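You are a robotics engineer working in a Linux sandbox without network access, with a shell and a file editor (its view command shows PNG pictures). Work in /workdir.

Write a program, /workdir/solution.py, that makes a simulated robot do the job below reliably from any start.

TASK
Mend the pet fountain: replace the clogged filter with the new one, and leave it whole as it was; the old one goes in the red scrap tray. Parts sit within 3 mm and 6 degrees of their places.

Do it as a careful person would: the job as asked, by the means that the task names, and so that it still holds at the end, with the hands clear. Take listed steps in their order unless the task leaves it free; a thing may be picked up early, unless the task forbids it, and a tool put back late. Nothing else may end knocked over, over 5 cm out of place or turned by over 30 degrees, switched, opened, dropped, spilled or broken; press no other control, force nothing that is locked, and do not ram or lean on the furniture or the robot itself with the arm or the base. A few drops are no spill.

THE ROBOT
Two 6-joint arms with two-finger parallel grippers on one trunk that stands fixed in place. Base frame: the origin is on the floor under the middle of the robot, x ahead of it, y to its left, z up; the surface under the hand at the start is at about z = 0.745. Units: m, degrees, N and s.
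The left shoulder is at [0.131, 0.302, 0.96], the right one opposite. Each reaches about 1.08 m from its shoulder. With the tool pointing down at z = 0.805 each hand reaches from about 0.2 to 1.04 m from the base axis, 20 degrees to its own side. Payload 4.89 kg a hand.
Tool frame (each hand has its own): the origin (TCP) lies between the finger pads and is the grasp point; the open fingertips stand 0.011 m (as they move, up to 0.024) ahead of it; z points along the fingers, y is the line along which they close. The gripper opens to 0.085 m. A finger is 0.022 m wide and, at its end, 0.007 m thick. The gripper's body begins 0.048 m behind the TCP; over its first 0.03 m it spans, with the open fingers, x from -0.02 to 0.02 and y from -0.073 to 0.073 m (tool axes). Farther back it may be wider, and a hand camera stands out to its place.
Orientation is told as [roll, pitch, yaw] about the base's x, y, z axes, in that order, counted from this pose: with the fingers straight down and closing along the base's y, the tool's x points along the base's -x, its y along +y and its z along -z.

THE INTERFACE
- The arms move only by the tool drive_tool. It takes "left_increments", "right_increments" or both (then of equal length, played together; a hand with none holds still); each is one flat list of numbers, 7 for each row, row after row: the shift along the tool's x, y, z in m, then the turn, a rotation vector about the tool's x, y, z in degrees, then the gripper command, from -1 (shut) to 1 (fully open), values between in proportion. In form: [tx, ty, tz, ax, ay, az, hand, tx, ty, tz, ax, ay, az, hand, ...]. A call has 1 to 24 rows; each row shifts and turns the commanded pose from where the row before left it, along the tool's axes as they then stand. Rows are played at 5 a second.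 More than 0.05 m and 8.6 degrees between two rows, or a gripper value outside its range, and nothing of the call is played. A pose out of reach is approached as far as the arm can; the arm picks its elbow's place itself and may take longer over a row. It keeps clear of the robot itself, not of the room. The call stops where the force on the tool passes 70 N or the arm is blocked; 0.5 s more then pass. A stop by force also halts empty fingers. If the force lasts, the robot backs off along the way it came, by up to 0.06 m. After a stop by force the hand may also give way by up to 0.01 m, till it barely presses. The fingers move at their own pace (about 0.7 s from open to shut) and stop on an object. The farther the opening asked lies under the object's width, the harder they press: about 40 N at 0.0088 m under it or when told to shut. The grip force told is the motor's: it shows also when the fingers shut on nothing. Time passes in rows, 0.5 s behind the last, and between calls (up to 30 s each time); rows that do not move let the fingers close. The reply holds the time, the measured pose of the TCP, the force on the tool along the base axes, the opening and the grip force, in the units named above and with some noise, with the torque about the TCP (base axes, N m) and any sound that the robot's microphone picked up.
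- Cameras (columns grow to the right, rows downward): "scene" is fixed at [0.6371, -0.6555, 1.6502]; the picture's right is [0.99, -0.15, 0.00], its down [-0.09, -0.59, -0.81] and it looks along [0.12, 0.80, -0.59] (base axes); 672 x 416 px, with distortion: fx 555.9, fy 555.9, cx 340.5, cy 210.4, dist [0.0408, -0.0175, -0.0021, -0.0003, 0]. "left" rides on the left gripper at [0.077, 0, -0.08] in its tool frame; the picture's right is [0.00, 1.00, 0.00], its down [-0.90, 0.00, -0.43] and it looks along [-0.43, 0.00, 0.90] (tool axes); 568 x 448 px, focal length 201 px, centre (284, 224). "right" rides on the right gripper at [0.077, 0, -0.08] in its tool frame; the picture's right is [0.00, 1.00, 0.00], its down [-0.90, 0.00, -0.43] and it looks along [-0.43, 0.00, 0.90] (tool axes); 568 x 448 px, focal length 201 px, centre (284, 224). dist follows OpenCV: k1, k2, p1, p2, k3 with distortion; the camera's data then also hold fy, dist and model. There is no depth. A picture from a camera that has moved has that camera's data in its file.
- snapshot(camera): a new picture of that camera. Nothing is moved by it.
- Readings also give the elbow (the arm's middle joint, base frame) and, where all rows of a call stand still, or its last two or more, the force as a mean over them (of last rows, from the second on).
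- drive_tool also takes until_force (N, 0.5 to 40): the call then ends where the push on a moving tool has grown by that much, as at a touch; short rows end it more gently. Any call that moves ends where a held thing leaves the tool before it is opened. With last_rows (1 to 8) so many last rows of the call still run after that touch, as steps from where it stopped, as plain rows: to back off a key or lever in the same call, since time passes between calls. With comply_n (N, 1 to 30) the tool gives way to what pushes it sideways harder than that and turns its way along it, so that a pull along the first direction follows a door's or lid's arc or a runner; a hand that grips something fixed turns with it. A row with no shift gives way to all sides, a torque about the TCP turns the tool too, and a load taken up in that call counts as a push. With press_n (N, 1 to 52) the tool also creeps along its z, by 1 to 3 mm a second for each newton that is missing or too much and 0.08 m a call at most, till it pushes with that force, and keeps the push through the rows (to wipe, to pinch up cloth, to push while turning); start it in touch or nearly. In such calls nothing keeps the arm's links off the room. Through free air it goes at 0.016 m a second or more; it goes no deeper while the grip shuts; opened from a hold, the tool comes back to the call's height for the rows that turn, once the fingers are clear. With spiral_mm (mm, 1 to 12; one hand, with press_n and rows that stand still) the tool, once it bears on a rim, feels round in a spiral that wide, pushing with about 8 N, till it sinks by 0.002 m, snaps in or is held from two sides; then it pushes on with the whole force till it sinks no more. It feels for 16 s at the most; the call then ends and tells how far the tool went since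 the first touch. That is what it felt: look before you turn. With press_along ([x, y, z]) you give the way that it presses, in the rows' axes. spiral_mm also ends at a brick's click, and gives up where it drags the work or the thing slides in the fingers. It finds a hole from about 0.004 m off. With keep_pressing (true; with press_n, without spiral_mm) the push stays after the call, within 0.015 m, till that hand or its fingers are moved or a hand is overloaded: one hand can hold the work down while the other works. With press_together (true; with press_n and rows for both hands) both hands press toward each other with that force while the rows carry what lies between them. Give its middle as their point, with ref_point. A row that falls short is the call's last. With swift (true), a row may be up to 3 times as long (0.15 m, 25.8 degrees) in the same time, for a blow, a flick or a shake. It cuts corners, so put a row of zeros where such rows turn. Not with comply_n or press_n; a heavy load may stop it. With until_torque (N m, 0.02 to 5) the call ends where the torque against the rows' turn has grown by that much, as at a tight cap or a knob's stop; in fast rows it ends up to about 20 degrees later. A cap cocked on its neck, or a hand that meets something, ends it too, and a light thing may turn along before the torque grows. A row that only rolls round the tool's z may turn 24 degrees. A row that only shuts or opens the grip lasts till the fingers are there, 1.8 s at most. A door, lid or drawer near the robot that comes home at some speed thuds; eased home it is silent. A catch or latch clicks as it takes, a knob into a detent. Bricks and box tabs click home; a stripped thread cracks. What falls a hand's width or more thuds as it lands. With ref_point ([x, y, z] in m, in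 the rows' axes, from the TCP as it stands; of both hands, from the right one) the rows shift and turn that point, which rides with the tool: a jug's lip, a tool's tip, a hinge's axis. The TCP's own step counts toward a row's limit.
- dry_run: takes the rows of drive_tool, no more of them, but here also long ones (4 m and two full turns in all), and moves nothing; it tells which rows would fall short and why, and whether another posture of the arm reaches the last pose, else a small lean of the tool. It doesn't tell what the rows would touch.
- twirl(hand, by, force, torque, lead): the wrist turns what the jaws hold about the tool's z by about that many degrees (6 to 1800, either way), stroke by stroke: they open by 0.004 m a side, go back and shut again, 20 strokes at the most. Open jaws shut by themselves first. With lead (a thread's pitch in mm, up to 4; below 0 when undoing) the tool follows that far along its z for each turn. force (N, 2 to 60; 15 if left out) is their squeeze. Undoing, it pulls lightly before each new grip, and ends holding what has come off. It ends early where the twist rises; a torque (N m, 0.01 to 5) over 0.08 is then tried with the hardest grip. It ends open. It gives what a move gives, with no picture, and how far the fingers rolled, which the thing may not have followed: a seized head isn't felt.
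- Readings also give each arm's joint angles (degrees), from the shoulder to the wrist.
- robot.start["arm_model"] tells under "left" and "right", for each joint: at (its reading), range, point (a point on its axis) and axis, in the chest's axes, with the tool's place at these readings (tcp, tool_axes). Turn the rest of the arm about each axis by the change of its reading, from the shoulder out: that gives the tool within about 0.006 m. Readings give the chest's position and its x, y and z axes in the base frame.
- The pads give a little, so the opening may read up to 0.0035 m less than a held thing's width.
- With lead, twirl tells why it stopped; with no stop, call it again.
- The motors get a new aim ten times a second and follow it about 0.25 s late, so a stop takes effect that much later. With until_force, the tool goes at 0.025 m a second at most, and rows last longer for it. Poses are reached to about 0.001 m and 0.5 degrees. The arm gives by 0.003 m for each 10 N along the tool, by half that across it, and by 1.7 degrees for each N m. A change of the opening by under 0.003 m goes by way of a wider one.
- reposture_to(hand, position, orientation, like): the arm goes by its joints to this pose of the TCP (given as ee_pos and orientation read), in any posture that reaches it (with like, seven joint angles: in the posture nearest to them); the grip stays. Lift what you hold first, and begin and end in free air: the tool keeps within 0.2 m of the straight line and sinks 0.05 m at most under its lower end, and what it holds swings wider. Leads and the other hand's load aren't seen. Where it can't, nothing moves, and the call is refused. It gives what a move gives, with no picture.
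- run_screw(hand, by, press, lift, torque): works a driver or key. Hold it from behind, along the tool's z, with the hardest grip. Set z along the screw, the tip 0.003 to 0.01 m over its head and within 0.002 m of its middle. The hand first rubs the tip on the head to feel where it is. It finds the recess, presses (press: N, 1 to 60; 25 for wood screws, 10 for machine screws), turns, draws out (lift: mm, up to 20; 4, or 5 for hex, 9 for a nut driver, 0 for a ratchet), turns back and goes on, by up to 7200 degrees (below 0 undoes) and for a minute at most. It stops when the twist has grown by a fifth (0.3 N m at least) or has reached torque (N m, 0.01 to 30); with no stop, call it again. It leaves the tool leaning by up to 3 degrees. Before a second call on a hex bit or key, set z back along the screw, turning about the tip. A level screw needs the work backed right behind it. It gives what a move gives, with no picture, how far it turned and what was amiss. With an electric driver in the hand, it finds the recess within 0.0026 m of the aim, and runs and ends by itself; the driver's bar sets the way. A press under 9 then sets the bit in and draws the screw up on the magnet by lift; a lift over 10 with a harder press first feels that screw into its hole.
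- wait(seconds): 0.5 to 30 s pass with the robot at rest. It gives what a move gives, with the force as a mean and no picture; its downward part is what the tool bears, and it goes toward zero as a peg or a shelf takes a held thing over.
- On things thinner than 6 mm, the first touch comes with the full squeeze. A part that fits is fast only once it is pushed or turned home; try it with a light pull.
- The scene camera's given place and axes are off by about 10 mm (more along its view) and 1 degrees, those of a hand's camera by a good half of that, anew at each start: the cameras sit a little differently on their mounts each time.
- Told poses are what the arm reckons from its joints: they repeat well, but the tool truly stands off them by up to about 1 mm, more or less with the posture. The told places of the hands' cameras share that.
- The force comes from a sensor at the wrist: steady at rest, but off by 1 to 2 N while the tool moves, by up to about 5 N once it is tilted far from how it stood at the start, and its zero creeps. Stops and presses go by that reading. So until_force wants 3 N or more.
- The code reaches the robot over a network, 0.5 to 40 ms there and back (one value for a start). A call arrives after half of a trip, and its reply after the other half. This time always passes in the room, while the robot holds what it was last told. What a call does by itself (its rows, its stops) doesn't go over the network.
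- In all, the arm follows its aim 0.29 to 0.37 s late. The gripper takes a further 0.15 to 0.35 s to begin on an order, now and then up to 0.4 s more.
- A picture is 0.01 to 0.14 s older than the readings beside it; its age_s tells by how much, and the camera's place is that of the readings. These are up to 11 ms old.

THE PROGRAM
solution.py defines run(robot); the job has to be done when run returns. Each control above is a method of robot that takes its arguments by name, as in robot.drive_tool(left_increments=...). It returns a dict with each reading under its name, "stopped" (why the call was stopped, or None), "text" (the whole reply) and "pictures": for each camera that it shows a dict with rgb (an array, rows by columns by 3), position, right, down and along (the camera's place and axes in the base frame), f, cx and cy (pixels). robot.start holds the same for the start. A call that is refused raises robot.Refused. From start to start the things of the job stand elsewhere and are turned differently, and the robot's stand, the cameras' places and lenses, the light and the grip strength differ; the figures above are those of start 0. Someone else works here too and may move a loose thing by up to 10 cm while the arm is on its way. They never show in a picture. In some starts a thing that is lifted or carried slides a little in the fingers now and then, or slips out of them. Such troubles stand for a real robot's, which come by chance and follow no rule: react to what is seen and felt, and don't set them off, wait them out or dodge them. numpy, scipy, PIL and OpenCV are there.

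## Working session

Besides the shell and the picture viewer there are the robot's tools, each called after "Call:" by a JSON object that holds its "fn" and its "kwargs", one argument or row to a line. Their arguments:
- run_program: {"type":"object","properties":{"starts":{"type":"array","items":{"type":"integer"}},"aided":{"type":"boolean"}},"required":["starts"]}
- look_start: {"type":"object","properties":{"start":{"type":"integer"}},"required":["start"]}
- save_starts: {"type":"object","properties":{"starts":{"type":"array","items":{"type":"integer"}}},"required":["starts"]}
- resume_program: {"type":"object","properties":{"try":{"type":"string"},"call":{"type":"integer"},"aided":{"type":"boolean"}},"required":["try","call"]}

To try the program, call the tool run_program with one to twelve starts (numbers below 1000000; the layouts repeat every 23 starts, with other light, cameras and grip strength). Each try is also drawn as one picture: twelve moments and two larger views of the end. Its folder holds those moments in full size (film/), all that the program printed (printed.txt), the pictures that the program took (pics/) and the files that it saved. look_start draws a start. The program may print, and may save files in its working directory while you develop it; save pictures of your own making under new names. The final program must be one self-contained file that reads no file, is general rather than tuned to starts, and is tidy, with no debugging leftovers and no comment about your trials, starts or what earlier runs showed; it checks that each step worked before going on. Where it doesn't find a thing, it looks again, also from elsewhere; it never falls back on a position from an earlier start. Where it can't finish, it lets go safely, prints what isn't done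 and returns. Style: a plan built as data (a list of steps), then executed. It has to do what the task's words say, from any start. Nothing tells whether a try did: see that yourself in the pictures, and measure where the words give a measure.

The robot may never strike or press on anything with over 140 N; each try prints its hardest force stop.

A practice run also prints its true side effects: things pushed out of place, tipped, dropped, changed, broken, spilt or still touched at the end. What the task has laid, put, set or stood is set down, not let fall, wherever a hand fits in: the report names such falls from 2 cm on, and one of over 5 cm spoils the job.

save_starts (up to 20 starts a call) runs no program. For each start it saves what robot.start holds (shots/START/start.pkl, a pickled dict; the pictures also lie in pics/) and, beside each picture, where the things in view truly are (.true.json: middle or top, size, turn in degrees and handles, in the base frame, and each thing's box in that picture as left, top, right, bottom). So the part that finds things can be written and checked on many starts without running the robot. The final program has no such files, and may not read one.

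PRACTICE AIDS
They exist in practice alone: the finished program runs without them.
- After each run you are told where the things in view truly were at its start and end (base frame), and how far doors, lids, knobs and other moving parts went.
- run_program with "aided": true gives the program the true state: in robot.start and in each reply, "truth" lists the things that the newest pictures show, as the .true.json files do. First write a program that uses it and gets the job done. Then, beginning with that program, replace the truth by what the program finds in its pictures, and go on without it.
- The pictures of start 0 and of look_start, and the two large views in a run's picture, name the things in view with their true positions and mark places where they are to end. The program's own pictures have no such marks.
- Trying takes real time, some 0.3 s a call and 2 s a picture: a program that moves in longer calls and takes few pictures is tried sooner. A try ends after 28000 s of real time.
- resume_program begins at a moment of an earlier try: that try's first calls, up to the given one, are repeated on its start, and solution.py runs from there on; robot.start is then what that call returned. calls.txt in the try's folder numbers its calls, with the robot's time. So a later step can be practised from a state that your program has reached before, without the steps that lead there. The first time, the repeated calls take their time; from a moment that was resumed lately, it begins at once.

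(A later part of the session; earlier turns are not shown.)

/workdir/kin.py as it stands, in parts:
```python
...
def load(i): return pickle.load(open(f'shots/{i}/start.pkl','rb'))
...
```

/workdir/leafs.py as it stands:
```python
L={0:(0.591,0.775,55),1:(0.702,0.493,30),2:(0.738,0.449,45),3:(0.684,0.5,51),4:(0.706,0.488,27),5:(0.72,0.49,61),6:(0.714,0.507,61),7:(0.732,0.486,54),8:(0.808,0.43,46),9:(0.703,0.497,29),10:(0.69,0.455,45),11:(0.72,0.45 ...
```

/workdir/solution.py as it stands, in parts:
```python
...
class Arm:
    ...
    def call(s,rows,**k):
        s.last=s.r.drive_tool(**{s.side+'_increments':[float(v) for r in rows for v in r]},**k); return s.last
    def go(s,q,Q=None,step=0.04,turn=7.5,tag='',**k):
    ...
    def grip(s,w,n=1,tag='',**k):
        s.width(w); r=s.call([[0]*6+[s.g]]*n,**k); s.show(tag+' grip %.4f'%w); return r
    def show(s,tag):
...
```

View /workdir/runs/009_start8/film.png

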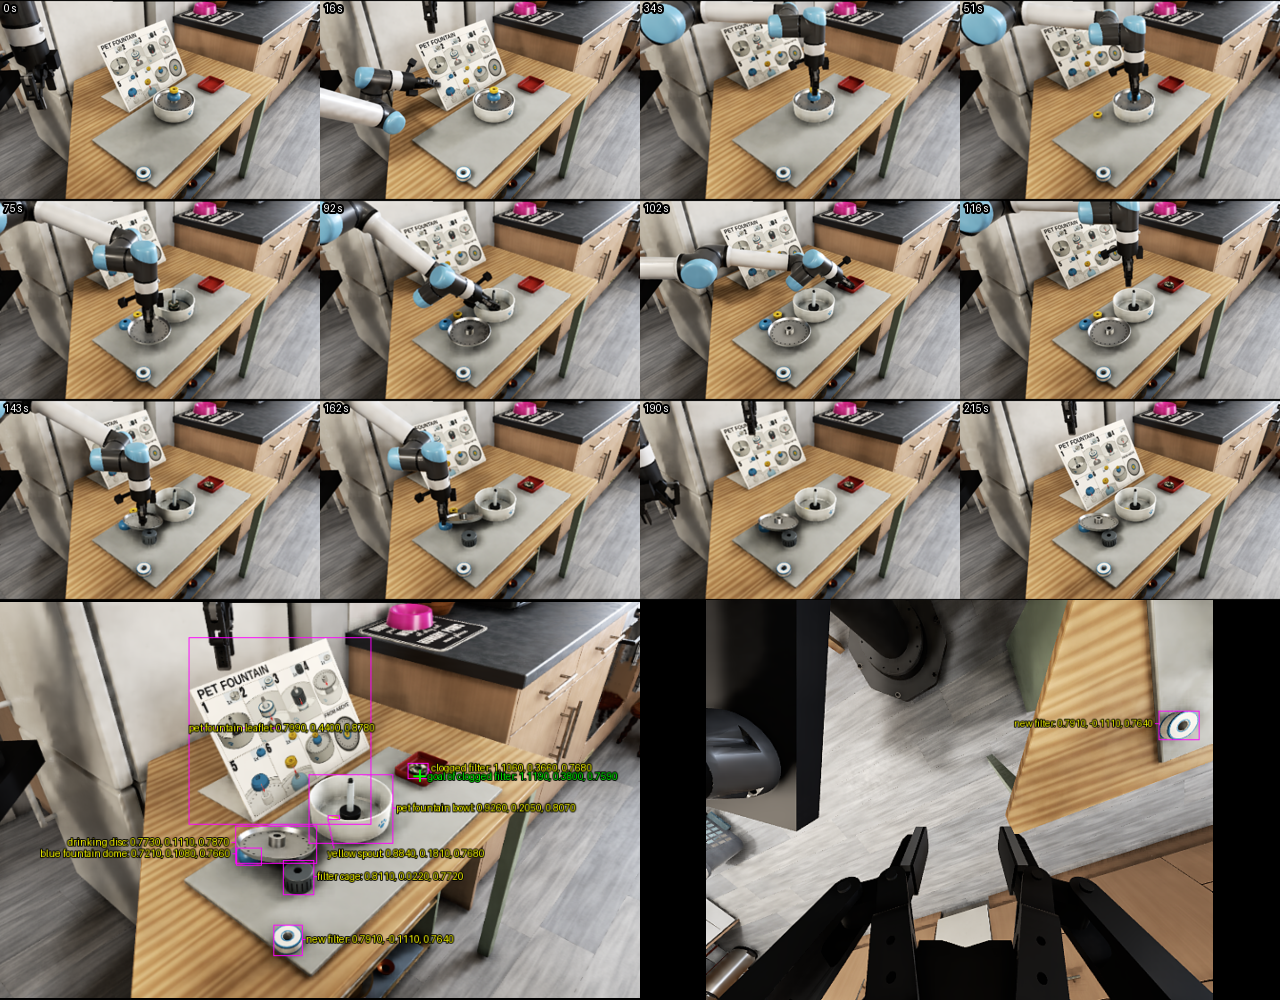

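```bash
cd /workdir && ls runs/009_start8/pics | grep png | tr '\n' ' ' && python3 - <<'E'
import pickle
L=pickle.load(open('runs/009_start8/log.pkl','rb'))
for i,l in enumerate(L):
    r=l['reply']
    print(i,l['name'],l['cam'],r.get('clock'),[(t['name'][-6:],t.get('centre'),t.get('tilt')) for t in r.get('truth',[]) if t['name'] in('drinking disc','filter cage','new filter')])
E
sed -n 75,150p runs/009_start3/printed.txt | cut -c1-200
```

```text
000_left.png 000_right.png 000_scene.png 003_left.png 010_right.png 012_right.png 014_right.png 015_scene.png 020_scene.png 023_right.png 028_left.png 032_left.png 034_left.png 041_left.png 045_left.png 049_left.png 051_left.png 058_left.png 062_left.png 066_left.png 068_left.png 075_left.png 082_left.png 086_scene.png 088_left.png 090_left.png 094_left.png 097_scene.png 100_left.png 107_scene.png 110_left.png 115_left.png 118_left.png 121_left.png 124_left.png 125_scene.png 128_left.png 133_left.png 136_left.png 138_left.png 142_left.png 143_scene.png 146_left.png 151_left.png 154_left.png 156_left.png 160_left.png 161_scene.png 164_left.png 168_left.png 172_left.png 174_left.png 177_left.png 179_left.png 185_right.png 187_right.png 189_right.png 190_scene.png 194_scene.png 197_right.png 0 over left None [('filter', [0.789, -0.128, 0.764], 0), ('g disc', [0.919, 0.198, 0.815], 0)]
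1 leaf pre right None [('filter', [0.789, -0.128, 0.764], 0), ('g disc', [0.919, 0.198, 0.815], 0)]
2 leaf at right None [('filter', [0.789, -0.128, 0.764], 0), ('g disc', [0.919, 0.198, 0.815], 0)]
3 leaf held right None [('filter', [0.789, -0.128, 0.764], 0), ('g disc', [0.919, 0.198, 0.815], 0)]
4  scene None [('filter', [0.789, -0.128, 0.764], 0), ('g disc', [0.919, 0.198, 0.815], 0)]
5  scene None [('filter', [0.789, -0.128, 0.764], 0), ('g disc', [0.919, 0.198, 0.815], 0)]
6 leaf left right None [('filter', [0.789, -0.128, 0.764], 0), ('g disc', [0.919, 0.198, 0.815], 0)]
7 yellow spout above left None [('filter', [0.789, -0.128, 0.764], 0), ('g disc', [0.919, 0.198, 0.815], 0)]
8 yellow spout gripped left None [('filter', [0.789, -0.128, 0.764], 0), ('g disc', [0.919, 0.198, 0.815], 0)]
9 yellow spout lifted left None [('filter', [0.789, -0.128, 0.764], 0), ('g disc', [0.919, 0.198, 0.815], 0)]
10 yellow spout parked left None [('filter', [0.789, -0.128, 0.764], 0), ('g disc', [0.919, 0.198, 0.815], 0)]
11 blue fountain dome above left None [('filter', [0.789, -0.128, 0.764], 0), ('g disc', [0.919, 0.198, 0.815], 0)]
12 blue fountain dome gripped left None [('filter', [0.789, -0.128, 0.764], 0), ('g disc', [0.919, 0.198, 0.815], 0)]
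13 blue fountain dome lifted left None [('filter', [0.789, -0.128, 0.764], 0), ('g disc', [0.919, 0.198, 0.815], 0)]
14 blue fountain dome parked left None [('filter', [0.789, -0.128, 0.764], 0), ('g disc', [0.919, 0.198, 0.815], 0)]
15 drinking disc above left None [('filter', [0.789, -0.128, 0.764], 0), ('g disc', [0.919, 0.198, 0.815], 0)]
16 drinking disc gripped left None [('filter', [0.789, -0.128, 0.764], 0), ('g disc', [0.919, 0.198, 0.815], 0)]
17 drinking disc lifted left None [('filter', [0.789, -0.128, 0.764], 0), ('g disc', [0.919, 0.197, 0.913], 0)]
18 drinking disc parked left None [('filter', [0.789, -0.128, 0.764], 0), ('g disc', [0.813, 0.035, 0.8], 0)]
19 old above left None [('filter', [0.789, -0.128, 0.764], 0), ('g disc', [0.813, 0.035, 0.8], 0)]
20  scene None [('filter', [0.789, -0.128, 0.764], 0), ('g disc', [0.813, 0.035, 0.8], 0)]
21 old gripped left None [('filter', [0.789, -0.128, 0.764], 0), ('g disc', [0.813, 0.035, 0.8], 0)]
22 old lifted left None [('filter', [0.789, -0.128, 0.764], 0), ('g disc', [0.813, 0.035, 0.8], 0)]
23 tray left None [('filter', [0.789, -0.128, 0.764], 0), ('g disc', [0.813, 0.035, 0.8], 0)]
24  scene None [('filter', [0.789, -0.128, 0.764], 0), ('g disc', [0.813, 0.035, 0.8], 0)]
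25 tray left left None [('filter', [0.789, -0.128, 0.764], 0), ('g disc', [0.813, 0.035, 0.8], 0)]
26  scene None [('filter', [0.789, -0.128, 0.764], 0), ('g disc', [0.813, 0.035, 0.8], 0)]
27 new filter before pick left None [('filter', [0.789, -0.128, 0.764], 0), ('g disc', [0.813, 0.035, 0.8], 0)]
28 new filter picked left None [('filter', [0.791, -0.111, 0.764], 0), ('g disc', [0.813, 0.035, 0.8], 0)]
29 new filter carried left None [('r cage', [0.811, 0.022, 0.772], 0), ('filter', [0.791, -0.111, 0.764], 0), ('g disc', [0.789, 0.108, 0.787], 18)]
30 new filter in left None [('filter', [0.791, -0.111, 0.764], 0), ('g disc', [0.789, 0.108, 0.787], 18)]
31 new filter fitted left None [('r cage', [0.811, 0.022, 0.772], 0), ('filter', [0.791, -0.111, 0.764], 0), ('g disc', [0.789, 0.108, 0.787], 18)]
32  scene None [('r cage', [0.811, 0.022, 0.772], 0), ('filter', [0.791, -0.111, 0.764], 0), ('g disc', [0.789, 0.108, 0.787], 18)]
33 drinking disc before pick left None [('r cage', [0.811, 0.022, 0.772], 0), ('filter', [0.791, -0.111, 0.764], 0), ('g disc', [0.789, 0.108, 0.787], 18)]
34 drinking disc picked left None [('r cage', [0.812, 0.026, 0.777], 11), ('filter', [0.791, -0.111, 0.764], 0), ('g disc', [0.791, 0.115, 0.786], 16)]
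35 drinking disc carried left None [('r cage', [0.811, 0.022, 0.772], 0), ('filter', [0.791, -0.111, 0.764], 0), ('g disc', [0.791, 0.117, 0.785], 16)]
36 drinking disc in left None [('r cage', [0.811, 0.022, 0.772], 0), ('filter', [0.791, -0.111, 0.764], 0), ('g disc', [0.791, 0.117, 0.785], 16)]
37 drinking disc fitted left None [('r cage', [0.811, 0.022, 0.772], 0), ('filter', [0.791, -0.111, 0.764], 0), ('g disc', [0.791, 0.117, 0.785], 16)]
38  scene None [('r cage', [0.811, 0.022, 0.772], 0), ('filter', [0.791, -0.111, 0.764], 0), ('g disc', [0.791, 0.117, 0.785], 16)]
39 blue fountain dome before pick left None [('r cage', [0.811, 0.022, 0.772], 0), ('filter', [0.791, -0.111, 0.764], 0), ('g disc', [0.791, 0.117, 0.785], 16)]
40 blue fountain dome picked left None [('r cage', [0.811, 0.022, 0.772], 0), ('filter', [0.791, -0.111, 0.764], 0), ('g disc', [0.791, 0.121, 0.798], 27)]
41 blue fountain dome carried left None [('r cage', [0.811, 0.022, 0.772], 0), ('filter', [0.791, -0.111, 0.764], 0), ('g disc', [0.793, 0.119, 0.784], 15)]
42 blue fountain dome in left None [('r cage', [0.811, 0.022, 0.772], 0), ('filter', [0.791, -0.111, 0.764], 0), ('g disc', [0.793, 0.119, 0.784], 15)]
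43 blue fountain dome fitted left None [('r cage', [0.811, 0.022, 0.772], 0), ('filter', [0.791, -0.111, 0.764], 0), ('g disc', [0.793, 0.119, 0.784], 15)]
44  scene None [('r cage', [0.811, 0.022, 0.772], 0), ('filter', [0.791, -0.111, 0.764], 0), ('g disc', [0.793, 0.119, 0.784], 15)]
45 yellow spout before pick left None [('r cage', [0.811, 0.022, 0.772], 0), ('filter', [0.791, -0.111, 0.764], 0), ('g disc', [0.793, 0.119, 0.784], 15)]
46 yellow spout picked left None [('r cage', [0.811, 0.022, 0.772], 0), ('filter', [0.791, -0.111, 0.764], 0), ('g disc', [0.763, 0.125, 0.811], 40)]
47 yellow spout carried left None [('r cage', [0.811, 0.022, 0.772], 0), ('filter', [0.791, -0.111, 0.764], 0), ('g disc', [0.773, 0.111, 0.787], 17)]
48 yellow spout in left None [('r cage', [0.811, 0.022, 0.772], 0), ('filter', [0.791, -0.111, 0.764], 0), ('g disc', [0.773, 0.111, 0.787], 17)]
49 yellow spout fitted left None [('r cage', [0.811, 0.022, 0.772], 0), ('filter', [0.791, -0.111, 0.764], 0), ('g disc', [0.773, 0.111, 0.787], 17)]
50 over left None [('r cage', [0.811, 0.022, 0.772], 0), ('filter', [0.791, -0.111, 0.764], 0), ('g disc', [0.773, 0.111, 0.787], 17)]
51 leaf pre right None [('r cage', [0.811, 0.022, 0.772], 0), ('filter', [0.791, -0.111, 0.764], 0), ('g disc', [0.773, 0.111, 0.787], 17)]
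52 leaf at right None [('r cage', [0.811, 0.022, 0.772], 0), ('filter', [0.791, -0.111, 0.764], 0), ('g disc', [0.773, 0.111, 0.787], 17)]
53 leaf held right None [('r cage', [0.811, 0.022, 0.772], 0), ('filter', [0.791, -0.111, 0.764], 0), ('g disc', [0.773, 0.111, 0.787], 17)]
54  scene None [('r cage', [0.811, 0.022, 0.772], 0), ('filter', [0.791, -0.111, 0.764], 0), ('g disc', [0.773, 0.111, 0.787], 17)]
55  scene None [('r cage', [0.811, 0.022, 0.772], 0), ('filter', [0.791, -0.111, 0.764], 0), ('g disc', [0.773, 0.111, 0.787], 17)]
56 leaf left right None [('r cage', [0.811, 0.022, 0.772], 0), ('filter', [0.791, -0.111, 0.764], 0), ('g disc', [0.773, 0.111, 0.787], 17)]
      * clogged filter [0.884, 0.233, 0.878] 45.0 0 [0.869, 0.887]
  99.2 l  [0.9458, 0.299, 0.8955] err [ 0.6 -0.2  0.5] [-0.1  0.1 -0.1] F [-0.8, -1.6, 1.1] w 0.044 23.1 
 101.2 l  [1.0611, 0.3939, 0.8307] err [-0.2 -0.5  0.7] [-0.1  0.1 -0.1] F [-0.3, -1.1, 0.4] w 0.044 23.8 
      * clogged filter [1.07, 0.398, 0.814] 45.0 0 [0.805, 0.823]
[-1.2, 74.4, 0.0, 38.3, 156.9, 110.9, -159.8]
 104.5 l  [1.0622, 0.3937, 0.7852] err [ 0.9 -0.7  7.2] [-0.1  0.1  0. ] F [0.0, -0.6, 1.1] w 0.044 23.3 stopped in row 13 (left hand): the force on the tool changed by as much as was asked; the comma
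[-1.2, 78.8, 0.0, 36.2, 159.1, 110.9, -159.8]
 105.8 l  grip 0.0560 [1.0623, 0.3938, 0.7853] err [ 1.  -0.6  0.1] [-0.1  0.1  0. ] F [0.2, -0.7, 1.1] w 0.0565 0.1 
 107.5 l  [1.03, 0.3756, 0.8489] err [ 0.8 -0.2  0.2] [-0.1 -0.  -0.1] F [0.1, -1.4, 0.8] w 0.0565 0.0 
      * clogged filter [1.071, 0.399, 0.768] 45.0 0 [0.759, 0.777]
      * red scrap tray [1.085, 0.415, 0.766] 45.0 0 [0.755, 0.777]
      * pet fountain leaflet [0.673, 0.658, 0.878] 44.0 0 [0.745, 1.01]
 109.6 l  [0.8588, 0.2194, 0.9295] err [ 0.8  0.4 -0.5] [-0.1 -0.  -0.2] F [0.1, -0.7, 1.1] w 0.0565 0.1 
 111.6 l  [0.8585, 0.2185, 0.9301] err [ 0.5 -0.5  0.1] [-0.  -0.1 -0.1] F [-0.1, -0.4, -0.6] w 0.0565 0.0 
 114.3 l  [0.8585, 0.219, 0.9299] err [ 0.5 -0.  -0.1] [ 0.1 -0.1 -0.2] F [0.2, 0.1, -0.8] w 0.0565 0.1 
 117.2 l  [0.859, 0.2191, 0.9293] err [ 1.   0.1 -0.7] [ 0.  -0.  -0.1] F [0.3, -0.3, 0.3] w 0.0565 0.1 
 119.3 l  [0.6685, 0.0238, 0.9196] err [ 0.5 -0.2 -0.4] [ 0.2 -0.1 -0.1] F [0.1, 0.0, -0.7] w 0.0665 0.0 
 120.3 l  [0.6689, 0.0237, 0.8698] err [ 0.9 -0.3 -0.2] [ 0.1 -0.  -0.1] F [0.0, 0.8, 0.4] w 0.0665 0.0 
      * new filter [0.668, 0.024, 0.764] -165.0 0 [0.755, 0.773]
 121.2 l  [0.669, 0.0235, 0.8594] err [ 1.  -0.5 -0.6] [ 0.1 -0.  -0.1] F [-0.1, -0.2, -0.2] w 0.0665 0.0 
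 122.7 l  [0.6692, 0.0236, 0.7861] err [ 1.2 -0.4 -0.4] [ 0.1 -0.  -0.1] F [0.4, -0.2, 0.2] w 0.0665 0.1 
 124.9 l  grip 0.0370 [0.6692, 0.0236, 0.7863] err [ 1.2 -0.4 -0.2] [ 0.  -0.  -0.1] F [0.6, 0.3, 0.2] w 0.044 38.6 
 126.8 l  [0.6691, 0.0236, 0.8984] err [ 1.1 -0.4 -1.1] [ 0.1  0.1 -0.1] F [0.4, 0.1, -0.4] w 0.044 38.2 
 129.1 l  [0.8852, 0.2345, 0.8995] err [1.2 0.5 0. ] [ 0.  -0.  -0.1] F [0.3, -0.3, -0.4] w 0.044 37.9 
      * new filter [0.884, 0.234, 0.878] -165.0 0 [0.868, 0.887]
 134.3 l insert [0.8856, 0.2341, 0.813] err [1.6 0.1 2.5] [-0.1  0.  -0.2] F [-1.6, 0.5, 6.6] w 0.044 38.1 
      * new filter [0.884, 0.234, 0.791] -165.0 0 [0.782, 0.8]
 136.2 l  grip 0.0660 [0.8855, 0.2341, 0.813] err [1.5 0.1 2.5] [ 0.  -0.  -0.1] F [-0.5, 0.5, 0.6] w 0.066 0.1 
 138.1 l  [0.8852, 0.2338, 0.9188] err [ 1.2 -0.2 -1.2] [ 0.  -0.  -0.1] F [-0.2, 0.6, -0.4] w 0.066 0.1 
      * new filter [0.884, 0.234, 0.791] -165.0 0 [0.782, 0.8]
 140.9 l  [0.8214, 0.0293, 0.919] err [ 1.4  1.3 -1. ] [ 0.  -0.  -0.1] F [0.5, -0.1, -0.2] w 0.052 0.0 
 142.9 l  [0.8211, 0.0283, 0.8691] err [ 1.1  0.3 -0.9] [ 0.  -0.  -0.1] F [-0.2, 0.3, -0.2] w 0.052 0.1 
      * drinking disc [0.82, 0.028, 0.8] 45.0 0 [0.789, 0.811]
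 143.8 l  [0.8209, 0.0281, 0.8593] err [ 0.9  0.1 -0.7] [ 0.  -0.  -0.1] F [0.5, 0.0, 0.1] w 0.052 0.0 
 145.1 l  [0.8207, 0.0282, 0.8188] err [ 0.7  0.2 -0.6] [ 0.  -0.  -0.1] F [-0.2, 0.3, 0.1] w 0.052 0.1 
 147.2 l  grip 0.0230 [0.8206, 0.0284, 0.8187] err [ 0.6  0.4 -0.7] [ 0.   0.1 -0.1] F [-0.2, 0.2, -0.2] w 0.0307 38.7 
 149.1 l  [0.8211, 0.0281, 0.931] err [ 1.1  0.1 -1.4] [ 0.  -0.  -0.1] F [0.2, 0.2, -1.5] w 0.0307 38.5 
 151.0 l  [0.8854, 0.2341, 0.9316] err [ 1.4  0.1 -0.8] [ 0.   0.1 -0.1] F [-0.4, -0.4, -1.2] w 0.0307 38.1 
      * drinking disc [0.885, 0.234, 0.912] 45.0 0 [0.901, 0.923]
 157.6 l insert [0.8851, 0.2342, 0.8337] err [1.1 0.2 2.3] [ 0.  -0.  -0.1] F [-1.7, 0.0, 6.0] w 0.0307 38.3 
      * drinking disc [0.884, 0.234, 0.815] 45.0 0 [0.804, 0.826]
 159.5 l  grip 0.0520 [0.8852, 0.2342, 0.8338] err [1.2 0.2 2.4] [ 0.  -0.  -0.1] F [-0.3, -0.2, 0.8] w 0.0525 0.1 
 161.2 l  [0.8857, 0.234, 0.919] err [ 1.7  0.  -1. ] [ 0.  -0.  -0.1] F [-0.2, -0.2, -0.3] w 0.0525 0.0 
      * drinking disc [0.884, 0.234, 0.815] 45.0 0 [0.804, 0.826]
 163.1 l  [0.6868, 0.1563, 0.9184] err [ 0.8  0.3 -1.6] [-0.  -0.2 -0.1] F [-0.2, -0.3, -0.4] w 0.0745 0.0 
 164.2 l  [0.6877, 0.1561, 0.8682] err [ 1.7  0.1 -1.8] [ 0.  -0.  -0.1] F [0.4, -0.9, 0.0] w 0.0745 0.1 
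      * blue fountain dome [0.686, 0.156, 0.766] 45.0 0 [0.755, 0.778]
 165.1 l  [0.6874, 0.1561, 0.8583] err [ 1.4  0.1 -1.7] [ 0.  -0.  -0.1] F [0.4, -0.3, 0.1] w 0.0745 0.1 
 166.7 l  [0.6875, 0.1559, 0.776] err [ 1.5 -0.1 -1.5] [ 0.  -0.  -0.1] F [-0.5, 0.3, 0.2] w 0.0745 0.0 
 168.9 l  grip 0.0450 [0.6874, 0.1558, 0.7759] err [ 1.4 -0.2 -1.6] [ 0.  -0.  -0.1] F [0.0, 0.3, 1.0] w 0.052 37.5 
 170.8 l  [0.6874, 0.1558, 0.8889] err [ 1.4 -0.2 -1.6] [ 0.  -0.  -0.1] F [-0.4, -0.2, -0.6] w 0.052 37.3 
 172.6 l  [0.8853, 0.2341, 0.8891] err [ 1.3  0.1 -1.4] [ 0.  -0.  -0.1] F [0.0, 0.4, -0.7] w 0.052 38.1 
      * blue fountain dome [0.884, 0.234, 0.88] 45.0 0 [0.868, 0.891]
 175.7 l insert [0.8856, 0.234, 0.8469] err [1.6 0.  1.4] [ 0.  -0.  -0.1] F [-1.1, 0.1, 6.1] w 0.052 38.0 
      * blue fountain dome [0.884, 0.234, 0.837] 45.0 0 [0.826, 0.849]
 177.6 l  grip 0.0740 [0.8855, 0.234, 0.8469] err [1.5 0.  1.4] [ 0.  -0.  -0.1] F [-0.1, -0.3, -0.3] w 0.0745 0.0 
 179.1 l  [0.8852, 0.234, 0.9173] err [ 1.2  0.  -2.7] [ 0.  -0.  -0.1] F [0.0, -0.5, -0.4] w 0.0745 0.1 
      * blue fountain dome [0.884, 0.234, 0.837] 45.0 0 [0.826, 0.849]
 180.6 l  [0.7333, 0.2087, 0.9176] err [ 1.3 -0.3 -2.4] [-0.  -0.2 -0.1] F [-0.3, -0.6, -0.3] w 0.0565 0.1 
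 181.7 l  [0.7334, 0.2087, 0.8676] err [ 1.4 -0.3 -2.4] [ 0.  -0.  -0.1] F [-0.1, 0.1, 0.2] w 0.0565 0.1 
      * yellow spout [0.732, 0.209, 0.763] 45.0 0 [0.755, 0.772]
 182.6 l  [0.7334, 0.2089, 0.8574] err [ 1.4 -0.1 -2.6] [ 0.  -0.  -0.1] F [-0.1, -0.3, 0.7] w 0.0565 0.1 
 184.2 l  [0.7335, 0.2087, 0.777] err [ 1.5 -0.3 -2.6] [ 0.  -0.  -0.1] F [0.4, -0.3, 0.0] w 0.0565 0.0 
 186.4 l  grip 0.0270 [0.7333, 0.2088, 0.7779] err [ 1.3 -0.2 -1.7] [ 0.  -0.  -0.1] F [-0.2, -0.2, 2.0] w 0.0348 37.3 
 188.3 l  [0.7331, 0.2088, 0.8896] err [ 1.1 -0.2 -3. ] [ 0.  -0.  -0.1] F [-0.2, -0.1, 0.0] w 0.0348 38.2 
 189.8 l  [0.8855, 0.2341, 0.8895] err [ 1.5  0.1 -3.1] [ 0.  -0.  -0.1] F [-0.2, -0.1, -1.0] w 0.0348 37.9 
      * yellow spout [0.884, 0.234, 0.875] 45.0 1 [0.866, 0.884]
 191.4 l insert [0.8851, 0.2339, 0.8746] err [ 1.1 -0.1  1. ] [ 0.4 -0.1 -0.1] F [-1.3, -0.8, 6.6] w 0.0348 38.5  heard: snap
      * yellow spout [0.884, 0.234, 0.86] 45.0 1 [0.852, 0.869]
 193.2 l  grip 0.0560 [0.8851, 0.2339, 0.8746] err [ 1.1 -0.1  1. ] [ 0.3 -0.1 -0.1] F [0.0, -0.1, 0.2] w 0.0568 0.1 
 194.4 l  [0.885, 0.2341, 0.9174] err [ 1.   0.1 -2.6] [-0.2  0.  -0.1] F [-0.6, 0.0, -0.5] w 0.0568 0.1 
      * yellow spout [0.884, 0.234, 0.86] 45.0 0 [0.852, 0.869]
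 196.7 l  [0.6854, 0.1841, 1.1475] err [ 1.4  0.1 -2.5] [-0.1 -0.1 -0.1] F [-0.1, 0.5, 0.2] w 0.0565 0.0 
 198.6 r  [0.4776, -0.1053, 0.976] err [ -2.4  -5.3 -24. ] [ 2.   1.9 -0.6] F [0.2, -0.5, 0.1] w 0.0495 0.0 
[21.0, 6.8, 0.0, 107.8, 113.5, 87.5, 91.5]
 200.9 r  [0.4488, 0.0454, 0.9523] err [ -1.2  -4.6 -17.7] [ 2.1  1.7 -0.6] F [0.4, -0.1, -0.7] w 0.0495 0.2 
```

```bash
cd /workdir && df -h . | tail -1 && cat kin.py geo.py | cut -c1-220 && python3 - <<'E'
import pickle
s=pickle.load(open('shots/3/start.pkl','rb'))
print([j['range'] for j in s['arm_model']['left']['joints']] if 'joints' in s['arm_model']['left'] else s['arm_model']['left'])
print(s.keys())
E
head -c 700 runs/009_start8/pics/028_left.json; echo; sed -n 106,110p runs/009_start8/calls.txt | cut -c1-300
```

```text
/dev/vda        252G  1.8G   80G   3% /
import numpy as np,pickle,json,cv2
from scipy.spatial.transform import Rotation as Rot
from scipy.optimize import least_squares,minimize
from lib0 import ori,R0
def load(i): return pickle.load(open(f'shots/{i}/start.pkl','rb'))
def ray(p,uv):
    uv=np.array(uv,float).reshape(-1,1,2)
    K=np.array([[p['f'],0,p['cx']],[0,p.get('fy',p['f']),p['cy']],[0,0,1]])
    n=cv2.undistortPoints(uv,K,np.array(p.get('dist',np.zeros(5)),float)).reshape(-1,2)
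    return n[:,:1]*p['right']+n[:,1:]*p['down']+p['along']
def onz(p,uv,z):
    d=ray(p,uv); return p['position']+d*((z-p['position'][2])/d[:,2:])
class K:
    def __init__(s,st,side='left'):
        m=st['arm_model'][side]; k=[0,1,3,4,5,6]
        s.at=np.array(m['at'])[k]; s.pt=np.array(m['point'])[k]+[0,0,0.96]; s.ax=np.array(m['axis'])[k]; s.rng=np.array(m['range'])[k]
        s.ax/=np.linalg.norm(s.ax,axis=1)[:,None]
        s.tcp=np.array(m['tcp'])+[0,0,0.96]; s.R=np.array(m['tool_axes']).T
    def fk(s,q):
        R=np.eye(3);t=np.zeros(3);P=[]
        for j in range(6):
            P.append(R@s.pt[j]+t)
            r=Rot.from_rotvec(s.ax[j]*np.radians(q[j]-s.at[j])).as_matrix()
            t=t+R@(s.pt[j]-r@s.pt[j]); R=R@r
        return R@s.tcp+t,R@s.R,np.array(P)
if __name__=='__main__':
    s=load(3); p=s['pictures']['scene']
    c=np.array([0.684,0.5]); a=np.radians(51); U=np.array([np.cos(a),np.sin(a)]); V=np.array([-U[1],U[0]])
    for uv,z in (((122.5,103.7),1.008),((267.5,39.5),1.008),((209,252.5),0.745),((324.5,158.7),0.745),((134.5,223),0.747)):
        q=onz(p,uv,z)[0]; print(q.round(3),((q[:2]-c)@U).round(3),((q[:2]-c)@V).round(3))
    k=K(s); print(k.fk([3.6,54.4,43.7,98.1,89.9,3.4]))
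import numpy as np
from leafs import L
Z=np.array([0,0,1.]); s35,c35=np.sin(np.radians(35)),np.cos(np.radians(35))
uu=np.array([1,1,0])/2**.5; vv=np.array([-1,1,0])/2**.5
def links(t,zt,side=1,flip=1):
    O=np.array([0.06,0.42*side,0.96])
    w3=t-0.242*zt; h=w3-O; ph=np.arctan2(h[1],h[0])+side*np.arcsin(0.134/np.hypot(h[0],h[1]))
    e=np.array([np.cos(ph),np.sin(ph),0]); n=np.array([-e[1],e[0],0])
    d=np.cross(zt,n); d*=flip/np.linalg.norm(d); n=n*side
    w2=w3-0.1*d; w1=w2+0.127*n; r=(w1-O)@e; z=w1[2]-O[2]; D=np.hypot(r,z)
    if D>0.813: return None
    a=np.arctan2(z,r)+np.arccos((0.425**2+D*D-0.392**2)/(2*0.425*D))
    el=O+0.425*(np.cos(a)*e+np.sin(a)*Z)-0.007*n
    return [(O-0.138*n,el-0.131*n,0.055),(el-0.145*n,el,0.06),(el,w1,0.05),(w1,w1-0.14*n,0.045),(w2,w3+0.02*d,0.045),(t-0.25*zt,t-0.08*zt,0.045)]
S=np.linspace(0,1,40)[:,None]
def leafsd(P,l):
    a=np.radians(l[2]); U=np.array([np.cos(a),np.sin(a),0]); V=np.array([-U[1],U[0],0]); W=V*s35+Z*c35; N=np.cross(U,W)
    d=P-(np.array([l[0],l[1],0.745])-0.094*V)
    q=np.stack([abs(d@U)-.21,d@N,d@Z-0.265,d@V-0.19],-1)
    w=np.maximum(d@W-0.322,0); front=np.sqrt(np.maximum(q[:,0],0)**2+q[:,1]**2+w**2)
    back=np.sqrt(np.maximum(q[:,0],0)**2+np.maximum(q[:,2],0)**2+np.maximum(q[:,3],0)**2)
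    return np.where(q.max(1)<0,q.max(1),np.where((q[:,1]>0)|(q[:,2]>0),front,back))
def fridgesd(P,c):
    d=P-c; q=np.stack([-0.2-d@uu,0.575-d@vv],-1)
def pts(B): return np.concatenate([a+S*(b-a) for a,b,r in B]),np.repeat([r for a,b,r in B],len(S))
def zt_(tilt,az): return np.array([np.sin(np.radians(tilt))*np.cos(np.radians(az)),np.sin(np.radians(tilt))*np.sin(np.radians(az)),-np.cos(np.radians(tilt))])
def traybest(c,l,dz=0,tilts=range(20,66,3),azs=range(0,61,5)):
    g=c+0.27*uu-0.015*vv-0.022*uu; g[2]=0.768+dz; res=[(-1,0,0,0,0)]
    for tilt in tilts:
        for az in azs:
            zt=zt_(tilt,az); B=links(g-0.02*zt,zt)
            if B is None: continue
            P,r=pts(B); a,b=(leafsd(P,l)-r).min(),(fridgesd(P,c)-r).min()
            res.append((round(float(min(a,b)),3),tilt,az,round(float(a),3),round(float(b),3)))
    return max(res)
def gripbest(c,l,side,flip,h,beta):
    a=np.radians(l[2]); U=np.array([np.cos(a),np.sin(a),0]); V=np.array([-U[1],U[0],0]); W=V*s35+Z*c35
    zt=np.cos(np.radians(beta))*U-np.sin(np.radians(beta))*W
    t=np.array([l[0],l[1],0.745])-0.094*V-0.21*U+W*h+0.022*U-0.024*zt
    B=links(t,zt,side,flip)
    if B is None: return -1
    P,r=pts(B); return min((fridgesd(P,c)-r).min(),(P[:,2]-r-0.745).min())
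if __name__=='__main__':
  for name,c in (('std',np.array([0.884,0.2335,0])),('far',np.array([0.919,0.198,0]))):
    for uc,vc,yaw in ((0.05,0.36,45),(0.05,0.40,45),(0.1,0.36,45),(0.1,0.40,45),(0.15,0.36,45),(0.2,0.33,45),(0.1,0.44,45),(0.15,0.40,45),(0.2,0.40,45),(0.24,0.36,45),(0.15,0.44,45),(0.18,0.45,45),(0.22,0.44,45)):
        p=c+uc*uu+vc*vv; l=(p[0],p[1],yaw)
        out=[]
        for side,flip in ((1,1),(1,-1),(-1,1),(-1,-1)):
            out.append(max((round(float(gripbest(c,l,side,flip,h,b)),3),h,b) for h in (0.06,0.08,0.1,0.12,0.15,0.18,0.22) for b in (-5,0,10,20,30,40)))
        print(name,uc,vc,traybest(c,l),'L',*out[:2],'R',*out[2:])
{'at': [-6.61, -30.19, 0.0, 118.45, 88.2, 90.01, -6.45], 'range': [[-170.0, 170.0], [-95.0, 112.0], [0.0, 0.0], [2.0, 164.0], [-66.0, 273.0], [-170.0, 170.0], [-175.0, 175.0]], 'point': [[0.06, 0.42, 0.0], [0.0759, 0.2829, 0.0], [0.0759, 0.2829, 0.0], [-0.1515, 0.3884, 0.3674], [0.2377, 0.4335, 0.3793], [0.2523, 0.3074, 0.3793], [0.3516, 0.3189, 0.2791]], 'axis': [[0.0, 0.0, -1.0], [-0.1151, 0.9934, 0.0], [0.0, 0.0, 0.0], [-0.1151, 0.9934, 0.0], [0.1151, -0.9934, 0.0], [0.9934, 0.1151, -0.0011], [0.0011, -0.0001, 1.0]], 'slides': [False, False, False, False, False, False, False], 'tcp': [0.3514, 0.3189, 0.1371], 'tool_axes': [[-1.0, -0.0028, 0.0011], [-0.0028, 1.0, 0.0001], [-0.0011, 0.0001, -1.0]]}
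dict_keys(['stopped', 'text', 'clock', 'left_ee_pos', 'left_orientation', 'left_force', 'left_wrist_torque', 'left_width', 'left_finger_force', 'left_joint angles', 'left_elbow', 'right_ee_pos', 'right_orientation', 'right_force', 'right_wrist_torque', 'right_width', 'right_finger_force', 'right_joint angles', 'right_elbow', 'chest position', 'chest axes', 'pictures', 'arm_model'])
{"position": [0.8418, 0.1969, 1.001], "right": [0.0003, 1.0, -0.0007], "down": [0.9025, -0.0001, 0.4307], "along": [0.4307, -0.0007, -0.9025], "f": 200.9, "cx": 284.0, "cy": 224.0, "age_s": 0.086}
106 138.2 s drive_tool
107 138.3 s snapshot
108 139.2 s drive_tool
109 141.5 s drive_tool
110 142.8 s drive_tool
```

```bash
cd /workdir && cat > lib2.py <<'E'
import numpy as np, pickle
from scipy.spatial.transform import Rotation as Rot
R0=np.diag([-1.,1.,-1.]); Z=np.array([0,0,1.])
LOG=[]; N=[0]; TRUTH={}
def ori(yaw=0,pitch=0,roll=0):
    return Rot.from_euler('xyz',[roll,pitch,yaw],degrees=True).as_matrix()@R0
def lean(az,tilt): return ori(az-180,tilt)
def head(az): return np.array([np.cos(np.radians(az)),np.sin(np.radians(az)),0])
def tip(w): return 0.011+np.sqrt(0.0571**2-(w/2-0.0049)**2)-0.043
def heard(r): return [l for l in r['text'].split('\n') if 'heard' in l]
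class Lost(Exception): pass
def record(r,tag,**k):
    N[0]+=1
    for t in r.get('truth',[]): TRUTH[t['name']]=t
    d={k:v for k,v in r.items() if k!='pictures'}
    d['pictures']={c:{k:v for k,v in p.items() if k!='rgb'} for c,p in r.get('pictures',{}).items()}
    LOG.append(dict(n=N[0],tag=tag,reply=d,**k)); return r
class Arm:
    def __init__(s,robot,side='left'):
        s.r=robot; s.side=side; s.last=robot.start; s.g=1.0; s.sync()
    def sync(s): s.p,s.R=s.meas()
    def meas(s):
        o=s.last[s.side+'_orientation']
        return np.array(s.last[s.side+'_ee_pos']),Rot.from_euler('xyz',o,degrees=True).as_matrix()@R0
    def rows(s,way,step,turn):
        p,R=s.p.copy(),s.R.copy(); out=[]
        for q,Q in way:
            q=np.array(q,float); Q=R if Q is None else Q
            rv=Rot.from_matrix(R.T@Q).as_rotvec()
            n=max(1,int(np.ceil(max(np.linalg.norm(q-p)/step,np.degrees(np.linalg.norm(rv))/turn))))
            d=(q-p)/n; dR=Rot.from_rotvec(rv/n).as_matrix()
            for i in range(n):
                row=list(R.T@d)+list(np.degrees(rv/n))+[s.g]; R=R@dR; p=p+d
                out.append((row,p,R))
        return out
    def call(s,rows,tag,**k):
        s.last=record(s.r.drive_tool(**{s.side+'_increments':[float(v) for r in rows for v in r]},**k),tag,side=s.side); return s.last
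    def go(s,q,Q=None,step=0.04,turn=7.5,tag='',**k):
        rows=s.rows([(q,Q)],step,turn)
        for i in range(0,len(rows),24):
            part=rows[i:i+24]
            r=s.call([x[0] for x in part],tag,**k); s.p,s.R=part[-1][1:]
            s.show(tag)
            p,R=s.meas(); rv=Rot.from_matrix(R@s.R.T).as_rotvec()
            if r['stopped']:
                s.sync()
                if 'left the tool' in r['stopped']: raise Lost()
                break
            if np.linalg.norm(r[s.side+'_force'])<4.5:
                if np.linalg.norm(p-s.p)>0.004 or np.linalg.norm(rv)>0.025:
                    print('   SYNC',r['text'][:300].replace('\n',' | ')); s.sync()
                else: s.p=s.p+0.3*(p-s.p); s.R=Rot.from_rotvec(0.3*rv).as_matrix()@s.R
        return r
    def width(s,w): s.g=float(np.clip(w/0.0425-1,-1,1))
    def grip(s,w,n=1,tag='',**k):
        s.width(w); r=s.call([[0]*6+[s.g]]*n,tag+' grip',**k); s.show(tag+' grip %.4f'%w); return r
    def show(s,tag):
        r=s.last; a=s.side; p,R=s.meas()
        print('%3d %6.1f'%(N[0],r['clock']),a[0],tag,r[a+'_ee_pos'],'err',np.round((p-s.p)*1000,1),np.round(np.degrees(Rot.from_matrix(R@s.R.T).as_rotvec()),1),'F',r[a+'_force'],'w',r[a+'_width'],r[a+'_finger_force'],(r['stopped'] or '')[:80], *heard(r))
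    def snap(s,tag='',cam=None):
        cam=cam or s.side
        return record(s.r.snapshot(camera=cam),tag,cam=cam,pose=s.meas(),width=s.last[s.side+'_width'])
def run(robot):
    N[0]=-1; record(robot.start,'start')
    try: job(robot)
    finally:
        pickle.dump(LOG,open('log.pkl','wb'))
        print('\n'*2+' '*1500)
E
cat > exp2.py <<'E'
def job(robot):
    a=Arm(robot); b=Arm(robot,'right'); T=TRUTH
    xy=lambda n: np.array(T[n].get('centre',T[n].get('top')))*[1,1,0]
    c0=c=xy('yellow spout')
    u=head(45); v=head(135)
    az=np.degrees(np.arctan2(c[1]-0.42,c[0]-0.06))+35; TILT=30
    e=head(az); RW=lean(az,TILT); rad=head(az-35)
    a.go([a.p[0],a.p[1],1.15],ori(0))
    a.go([0.6,0.15,1.2],ori(0)); a.snap('over')
    a.go(c-0.2*rad+1.15*Z,ori(0)); a.snap('over')
    def aim(R,dist,off=(0,0)):
        along=R@np.array([-0.4307,0,0.9025]); cam=c+0.84*Z-dist*(along+off[0]*R[:,1]+off[1]*np.cross(along,R[:,1]))
        return cam-R@np.array([0.077,0,-0.08]),R
    for R,d,off in ((ori(az-35),0.25,(0,0)),(ori(az-35,-20),0.24,(0.3,0)),(lean(az+70,0),0.24,(-0.5,0)),(lean(az+70,20),0.24,(-0.3,0)),(lean(az,10),0.24,(0,0.1)),(lean(az,50),0.27,(0,0)),(lean(az,30),0.4,(0.0,-0.3)),(lean(az,30),0.2,(0,0))):
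        a.go(*aim(R,d,off),tag='cal'); a.snap('cal')
    print(a.last['left_joint angles'])
    watch=c-0.15*rad-0.05*v+1.2*Z
    a.go(watch,RW); a.snap('watch')
    s35,c35=np.sin(np.radians(35)),np.cos(np.radians(35))
    def edge(x,y,yaw,back=0,h=0.12,beta=30):
        U=head(yaw); V=np.cross(Z,U); W=V*s35+Z*c35
        zt=np.cos(np.radians(beta))*U-np.sin(np.radians(beta))*W; xt=np.sin(np.radians(beta))*U+np.cos(np.radians(beta))*W
        p=np.array([x,y,0.745])-0.094*V-0.21*U+W*h+0.026*U-(0.024+back)*zt
        return p,np.stack([xt,np.cross(zt,xt),zt],1)
    leaf=lambda:(*T['pet fountain leaflet']['centre'][:2],T['pet fountain leaflet']['yaw'])
    home=leaf(); away=(*(c+0.15*u+0.44*v)[:2],45)
    def slide(B):
        A=leaf()
        p,R=edge(*A,back=0.07)
        b.go([0.48,-0.1,1.0],ori(-70))
        b.go([0.45,0.05,0.97],ori(-125))
        b.width(0.05)
        b.go(p+[0,-0.03,0.03],R); a.snap('leaf pre'); A=leaf()
        b.go(*edge(*A,back=0.07)); b.snap('leaf pre')
        b.go(*edge(*A),step=0.015); b.snap('leaf at')
        b.grip(0)
        for k in (1/3,2/3,1):
            b.go(*edge(*(np.array(A)*(1-k)+np.array(B)*k)),step=0.012,turn=2,tag='slide')
        a.snap('leaf slid')
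        b.grip(0.05)
        b.go(*edge(*B,back=0.07),step=0.02); b.snap('leaf left')
        b.go([0.45,0.05,0.97],ori(-125))
        b.go([0.45,-0.3,1.05],ori(-70)); a.snap('leaf done')
    slide(away)
    PART={'yellow spout':(0.036,0.852,0.002),'blue fountain dome':(0.054,0.826,0.0015),'drinking disc':(0.032,0.804,0.006),'filter cage':(0.054,0.770,0.016),'clogged filter':(0.046,0.782,0.002),'new filter':(0.046,0.782,0.002)}
    def off(name,az,tilt):
        w,_,h=PART[name]; t=tip(w-0.002); s,k=np.sin(np.radians(tilt)),np.cos(np.radians(tilt))
        return -head(az)*(t*s-0.011*k+0.002)+Z*(h+t*k+0.011*s)
    def foot(name): return xy(name)+Z*T[name]['foot_top_z'][0]
    def pick(name,az=az,tilt=TILT):
        w=PART[name][0]; o=off(name,az,tilt); R=lean(az,tilt)
        a.width(w+0.022); a.snap('scene','scene')
        for h in (0.13,0.05,0):
            for k in range(3):
                p=foot(name); q=p+o+Z*h
                if np.linalg.norm((q-a.p)[:2])>0.01 and a.p[2]<0.91: a.go(a.p*[1,1,0]+0.92*Z)
                if np.linalg.norm((q-a.p)[:2])>0.01: a.go(q*[1,1,0]+Z*max(q[2],0.92),R)
                a.go(q,R,step=0.04 if h else 0.015,tag=name); a.snap('%s pick %.2f'%(name,h))
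                if np.linalg.norm(foot(name)-p)<0.003: break
                print('   MOVED',name,p,foot(name))
        a.grip(w-0.009,tag=name); a.snap(name+' gripped')
        return o
    def lift(name,o,under):
        a.go(a.p*[1,1,0]+Z*(o[2]+0.868+under),step=0.015,tag=name+' lift'); a.snap(name+' lifted')
    def under(name): return 0.034 if name=='drinking disc' else 0
    spots=[]
    def spot(name):
        r=0.078 if name=='drinking disc' else 0.03
        others=[(xy('new filter'),0.025),(c,0.087)]+spots
        best=[]
        for U in np.arange(-0.29,0.1,0.01):
            for V in np.arange(-0.16,0.095,0.01):
                p=c0+U*u+V*v
                gap=min(np.linalg.norm(p-q)-r-s for q,s in others)
                reach=np.linalg.norm(p[:2]-[0.06,0.42])
                if reach<0.9: best.append((min(gap,0.055)-0.02*np.linalg.norm(p-c)+(0.1*V if r<0.05 else 0),tuple(p),gap))
        if r>0.05:
            p=c0-0.17*u+0.21*v
            gap=min(np.linalg.norm(p-q)-r-s for q,s in others); best.append((min(gap,0.055)-0.01,tuple(p),gap))
        _,p,gap=max(best); p=np.array(p); print('   spot',name,p,(p-c0)@u,(p-c0)@v,gap); spots.append((p,r)); return p
    def park(name):
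        o=pick(name); lift(name,o,under(name)); p=spot(name)
        z=0.755 if (p-c0)@v<0.125 else 0.745
        a.go(p+o+Z*(0.868+under(name)),step=0.03,tag='carry'); a.snap(name+' carried')
        a.go(p+o+Z*(z+0.012+under(name)),step=0.02); a.snap(name+' low')
        a.go(p+o+Z*(z-0.005),step=0.004,until_force=3,tag='set')
        a.grip(PART[name][0]+0.02)
        a.go(a.p+0.06*Z,step=0.02); a.snap(name+' parked')
        a.go(a.p*[1,1,0]+0.93*Z)
    def fit(name,push=8):
        o=pick(name); lift(name,o,under(name)); zf=PART[name][1]
        c=xy('pet fountain bowl'); up=Z*(0.868+under(name))
        d=a.p-c; d[2]=0; d/=np.linalg.norm(d)
        a.go(c+o+up+0.09*d,step=0.03,tag='carry'); a.snap(name+' beside')
        c=xy('pet fountain bowl'); o2=a.meas()[0]-foot(name); print('   in hand',np.round((o2-o)*1000,1),T[name]['tilt'])
        if np.linalg.norm(o2-o)>0.0015: o=o2
        a.go(c+o+up,step=0.03,tag='carry'); a.snap(name+' over post')
        a.go(c+o+Z*(zf-0.003),step=0.004,until_force=push,tag='insert'); a.snap(name+' in')
        a.grip(PART[name][0]+0.02); a.go(a.p*[1,1,0]+0.93*Z,step=0.02); a.snap(name+' fitted')
    try:
        for n in ('yellow spout','blue fountain dome','drinking disc'): park(n)
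        t=xy('pet scrap'); az2=np.degrees(np.arctan2(t[1]-0.42,t[0]-0.06))+31
        o=pick('clogged filter',az2,48); lift('clogged filter',o,0)
        t=xy('pet scrap')-0.02*u
        a.go(a.p+0.1*u,step=0.03); a.snap('tray far'); t=xy('pet scrap')-0.02*u
        a.go(t+o+Z*0.805,step=0.025); a.snap('tray near'); t=xy('pet scrap')-0.02*u; a.go(t+o+Z*0.80)
        a.go(t+o+Z*0.752,step=0.004,until_force=3); print(a.last['left_joint angles'])
        a.grip(0.056); a.go(a.p-0.05*a.R[:,2]+0.03*Z,step=0.015); a.snap('tray left')
        a.go(c+Z*0.93-0.03*e); a.snap('post'); a.go(c+Z*0.93-0.03*e,RW); a.snap('post')
        for n in ('new filter','drinking disc','blue fountain dome'): fit(n)
        fit('yellow spout',15)
    except Lost:
        print('   LOST'); a.snap('lost'); a.go(a.p+0.1*Z); a.snap('lost'); a.snap('lost','scene')
    a.go(watch,RW); a.snap('watch')
    slide(home)
E
cat lib2.py exp2.py > solution.py
```

```text
(no output)
```

Call:
{"fn": "run_program", "kwargs": {
  "starts": [8,3],
  "aided": true
}}

```text
start 8: the program crashed; ended at 107 s after 106 calls; force stops 0; side effects: none; picture: runs/010_start8/film.png
truly, at the start (base frame, m): new filter middle [0.789, -0.128, 0.764], turned 132.0 degrees; drinking disc middle [0.919, 0.198, 0.815], turned 45.0 degrees; blue fountain dome middle [0.919, 0.198, 0.837], turned 45.0 degrees; yellow spout middle [0.919, 0.198, 0.86], turned 45.0 degrees; pet scrap top [1.121, 0.379, 0.759], turned 45.0 degrees
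truly, at the end (base frame, m): filter cage middle [0.918, 0.199, 0.787], turned 45.0 degrees; new filter middle [0.789, -0.128, 0.764], turned 132.0 degrees; drinking disc middle [0.821, 0.014, 0.766], turned 45.0 degrees; blue fountain dome middle [0.665, 0.071, 0.766], turned 45.0 degrees; yellow spout middle [0.75, 0.155, 0.763], turned 45.0 degrees; pet scrap top [1.121, 0.379, 0.759], turned 45.0 degrees; pet fountain bowl middle [0.919, 0.198, 0.807], turned 45.0 degrees; grey pet board middle [0.944, 0.174, 0.75], turned 45.0 degrees
.0124, 0.8475] err [-0.1 -0.2 -0.1] [0. 0. 0.] F [0.2, -0.4, -1.3] w 0.0521 0.0 
105  107.1 l  [0.8168, 0.0116, 0.9303] err [ 0.2 -0.9  0.3] [0. 0. 0.] F [0.2, -0.1, -1.2] w 0.0521 0.1 


                                                                                                                                                                                                                                                                                                                                                                                                                                                                                                                                                                                                                                                                                                                                                                                                                                                                                                                                                                                                                                                                                                                                                                                                                                                                                                                                                                                                                                                                                                                                                            
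Traceback (most recent call last):
  File "solution.py", line 65, in run
    try: job(robot)
         ~~~^^^^^^^
  File "solution.py", line 171, in job
    o=pick('clogged filter',az2,48); lift('clogged filter',o,0)
  File "solution.py", line 123, in pick
    p=foot(name); q=p+o+Z*h
  File "solution.py", line 117, in foot
    def foot(name): return xy(name)+Z*T[name]['foot_top_z'][0]
                           ~~^^^^^^
  File "solution.py", line 71, in <lambda>
    xy=lambda n: np.array(T[n].get('centre',T[n].get('top')))*[1,1,0]
                          ~^^^
KeyError: 'clogged filter'

start 3: the program ran to its end; ended at 240 s after 236 calls; force stops 0; side effects: none; picture: runs/010_start3/film.png
truly, at the start (base frame, m): new filter middle [0.667, 0.024, 0.764], turned -165.0 degrees; drinking disc middle [0.884, 0.234, 0.815], turned 45.0 degrees; blue fountain dome middle [0.884, 0.234, 0.837], turned 45.0 degrees; yellow spout middle [0.884, 0.234, 0.86], turned 45.0 degrees; pet scrap top [1.085, 0.414, 0.759], turned 45.0 degrees
truly, at the end (base frame, m): filter cage middle [0.8, -0.078, 0.772], turned 44.0 degrees; drinking disc middle [0.885, 0.234, 0.811], turned 45.0 degrees; blue fountain dome middle [0.884, 0.234, 0.833], turned 44.0 degrees; yellow spout middle [0.884, 0.234, 0.86], turned 45.0 degrees; clogged filter middle [1.07, 0.399, 0.768], turned 45.0 degrees; pet scrap top [1.083, 0.414, 0.759], turned 44.0 degrees; pet fountain bowl middle [0.884, 0.234, 0.807], turned 45.0 degrees
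.8534] err [-0.2 -2.4  0.3] [0.  0.  0.1] F [1.6, -2.1, 1.5] w 0.0495 0.1 
226  225.2 r  grip 0.0000 [0.5392, 0.5015, 0.8576] err [ 0.9 -0.4  4.4] [ 1.4  0.8 -0.1] F [1.8, -5.2, 8.2] w 0.0045 35.7 
227  226.9 r slide [0.5475, 0.4471, 0.8575] err [-1.   2.5  4.4] [ 1.5  0.7 -0. ] F [0.6, 4.0, 11.0] w 0.0045 36.1 
228  228.6 r slide [0.5576, 0.3889, 0.8576] err [-1.2  2.1  4.5] [1.4 0.7 0. ] F [-1.1, 2.1, 9.1] w 0.0045 35.6 
229  230.5 r slide [0.5682, 0.3317, 0.8575] err [-1.1  2.4  4.4] [ 1.2  0.9 -0.1] F [-0.6, 2.9, 8.2] w 0.0045 36.3 
231  232.9 r  grip 0.0500 [0.5677, 0.3317, 0.8581] err [-1.6  2.4  5. ] [ 2.   1.5 -0.6] F [1.8, -1.5, 0.8] w 0.0505 0.1 
232  234.3 r  [0.5159, 0.2954, 0.8811] err [ 0.3  0.5 -0.7] [ 0.2 -0.3 -0. ] F [1.8, -1.6, 1.1] w 0.0505 0.0 
234  237.2 r  [0.449, 0.0508, 0.9703] err [-1.   0.8  0.3] [-0.1 -0.1 -0.1] F [0.2, 0.0, -0.4] w 0.0505 0.0 
235  239.7 r  [0.4485, -0.2997, 1.0507] err [-1.5  0.3  0.7] [ 0.4 -0.3 -0.2] F [-0.1, -1.1, -0.4] w 0.0505 0.1
```

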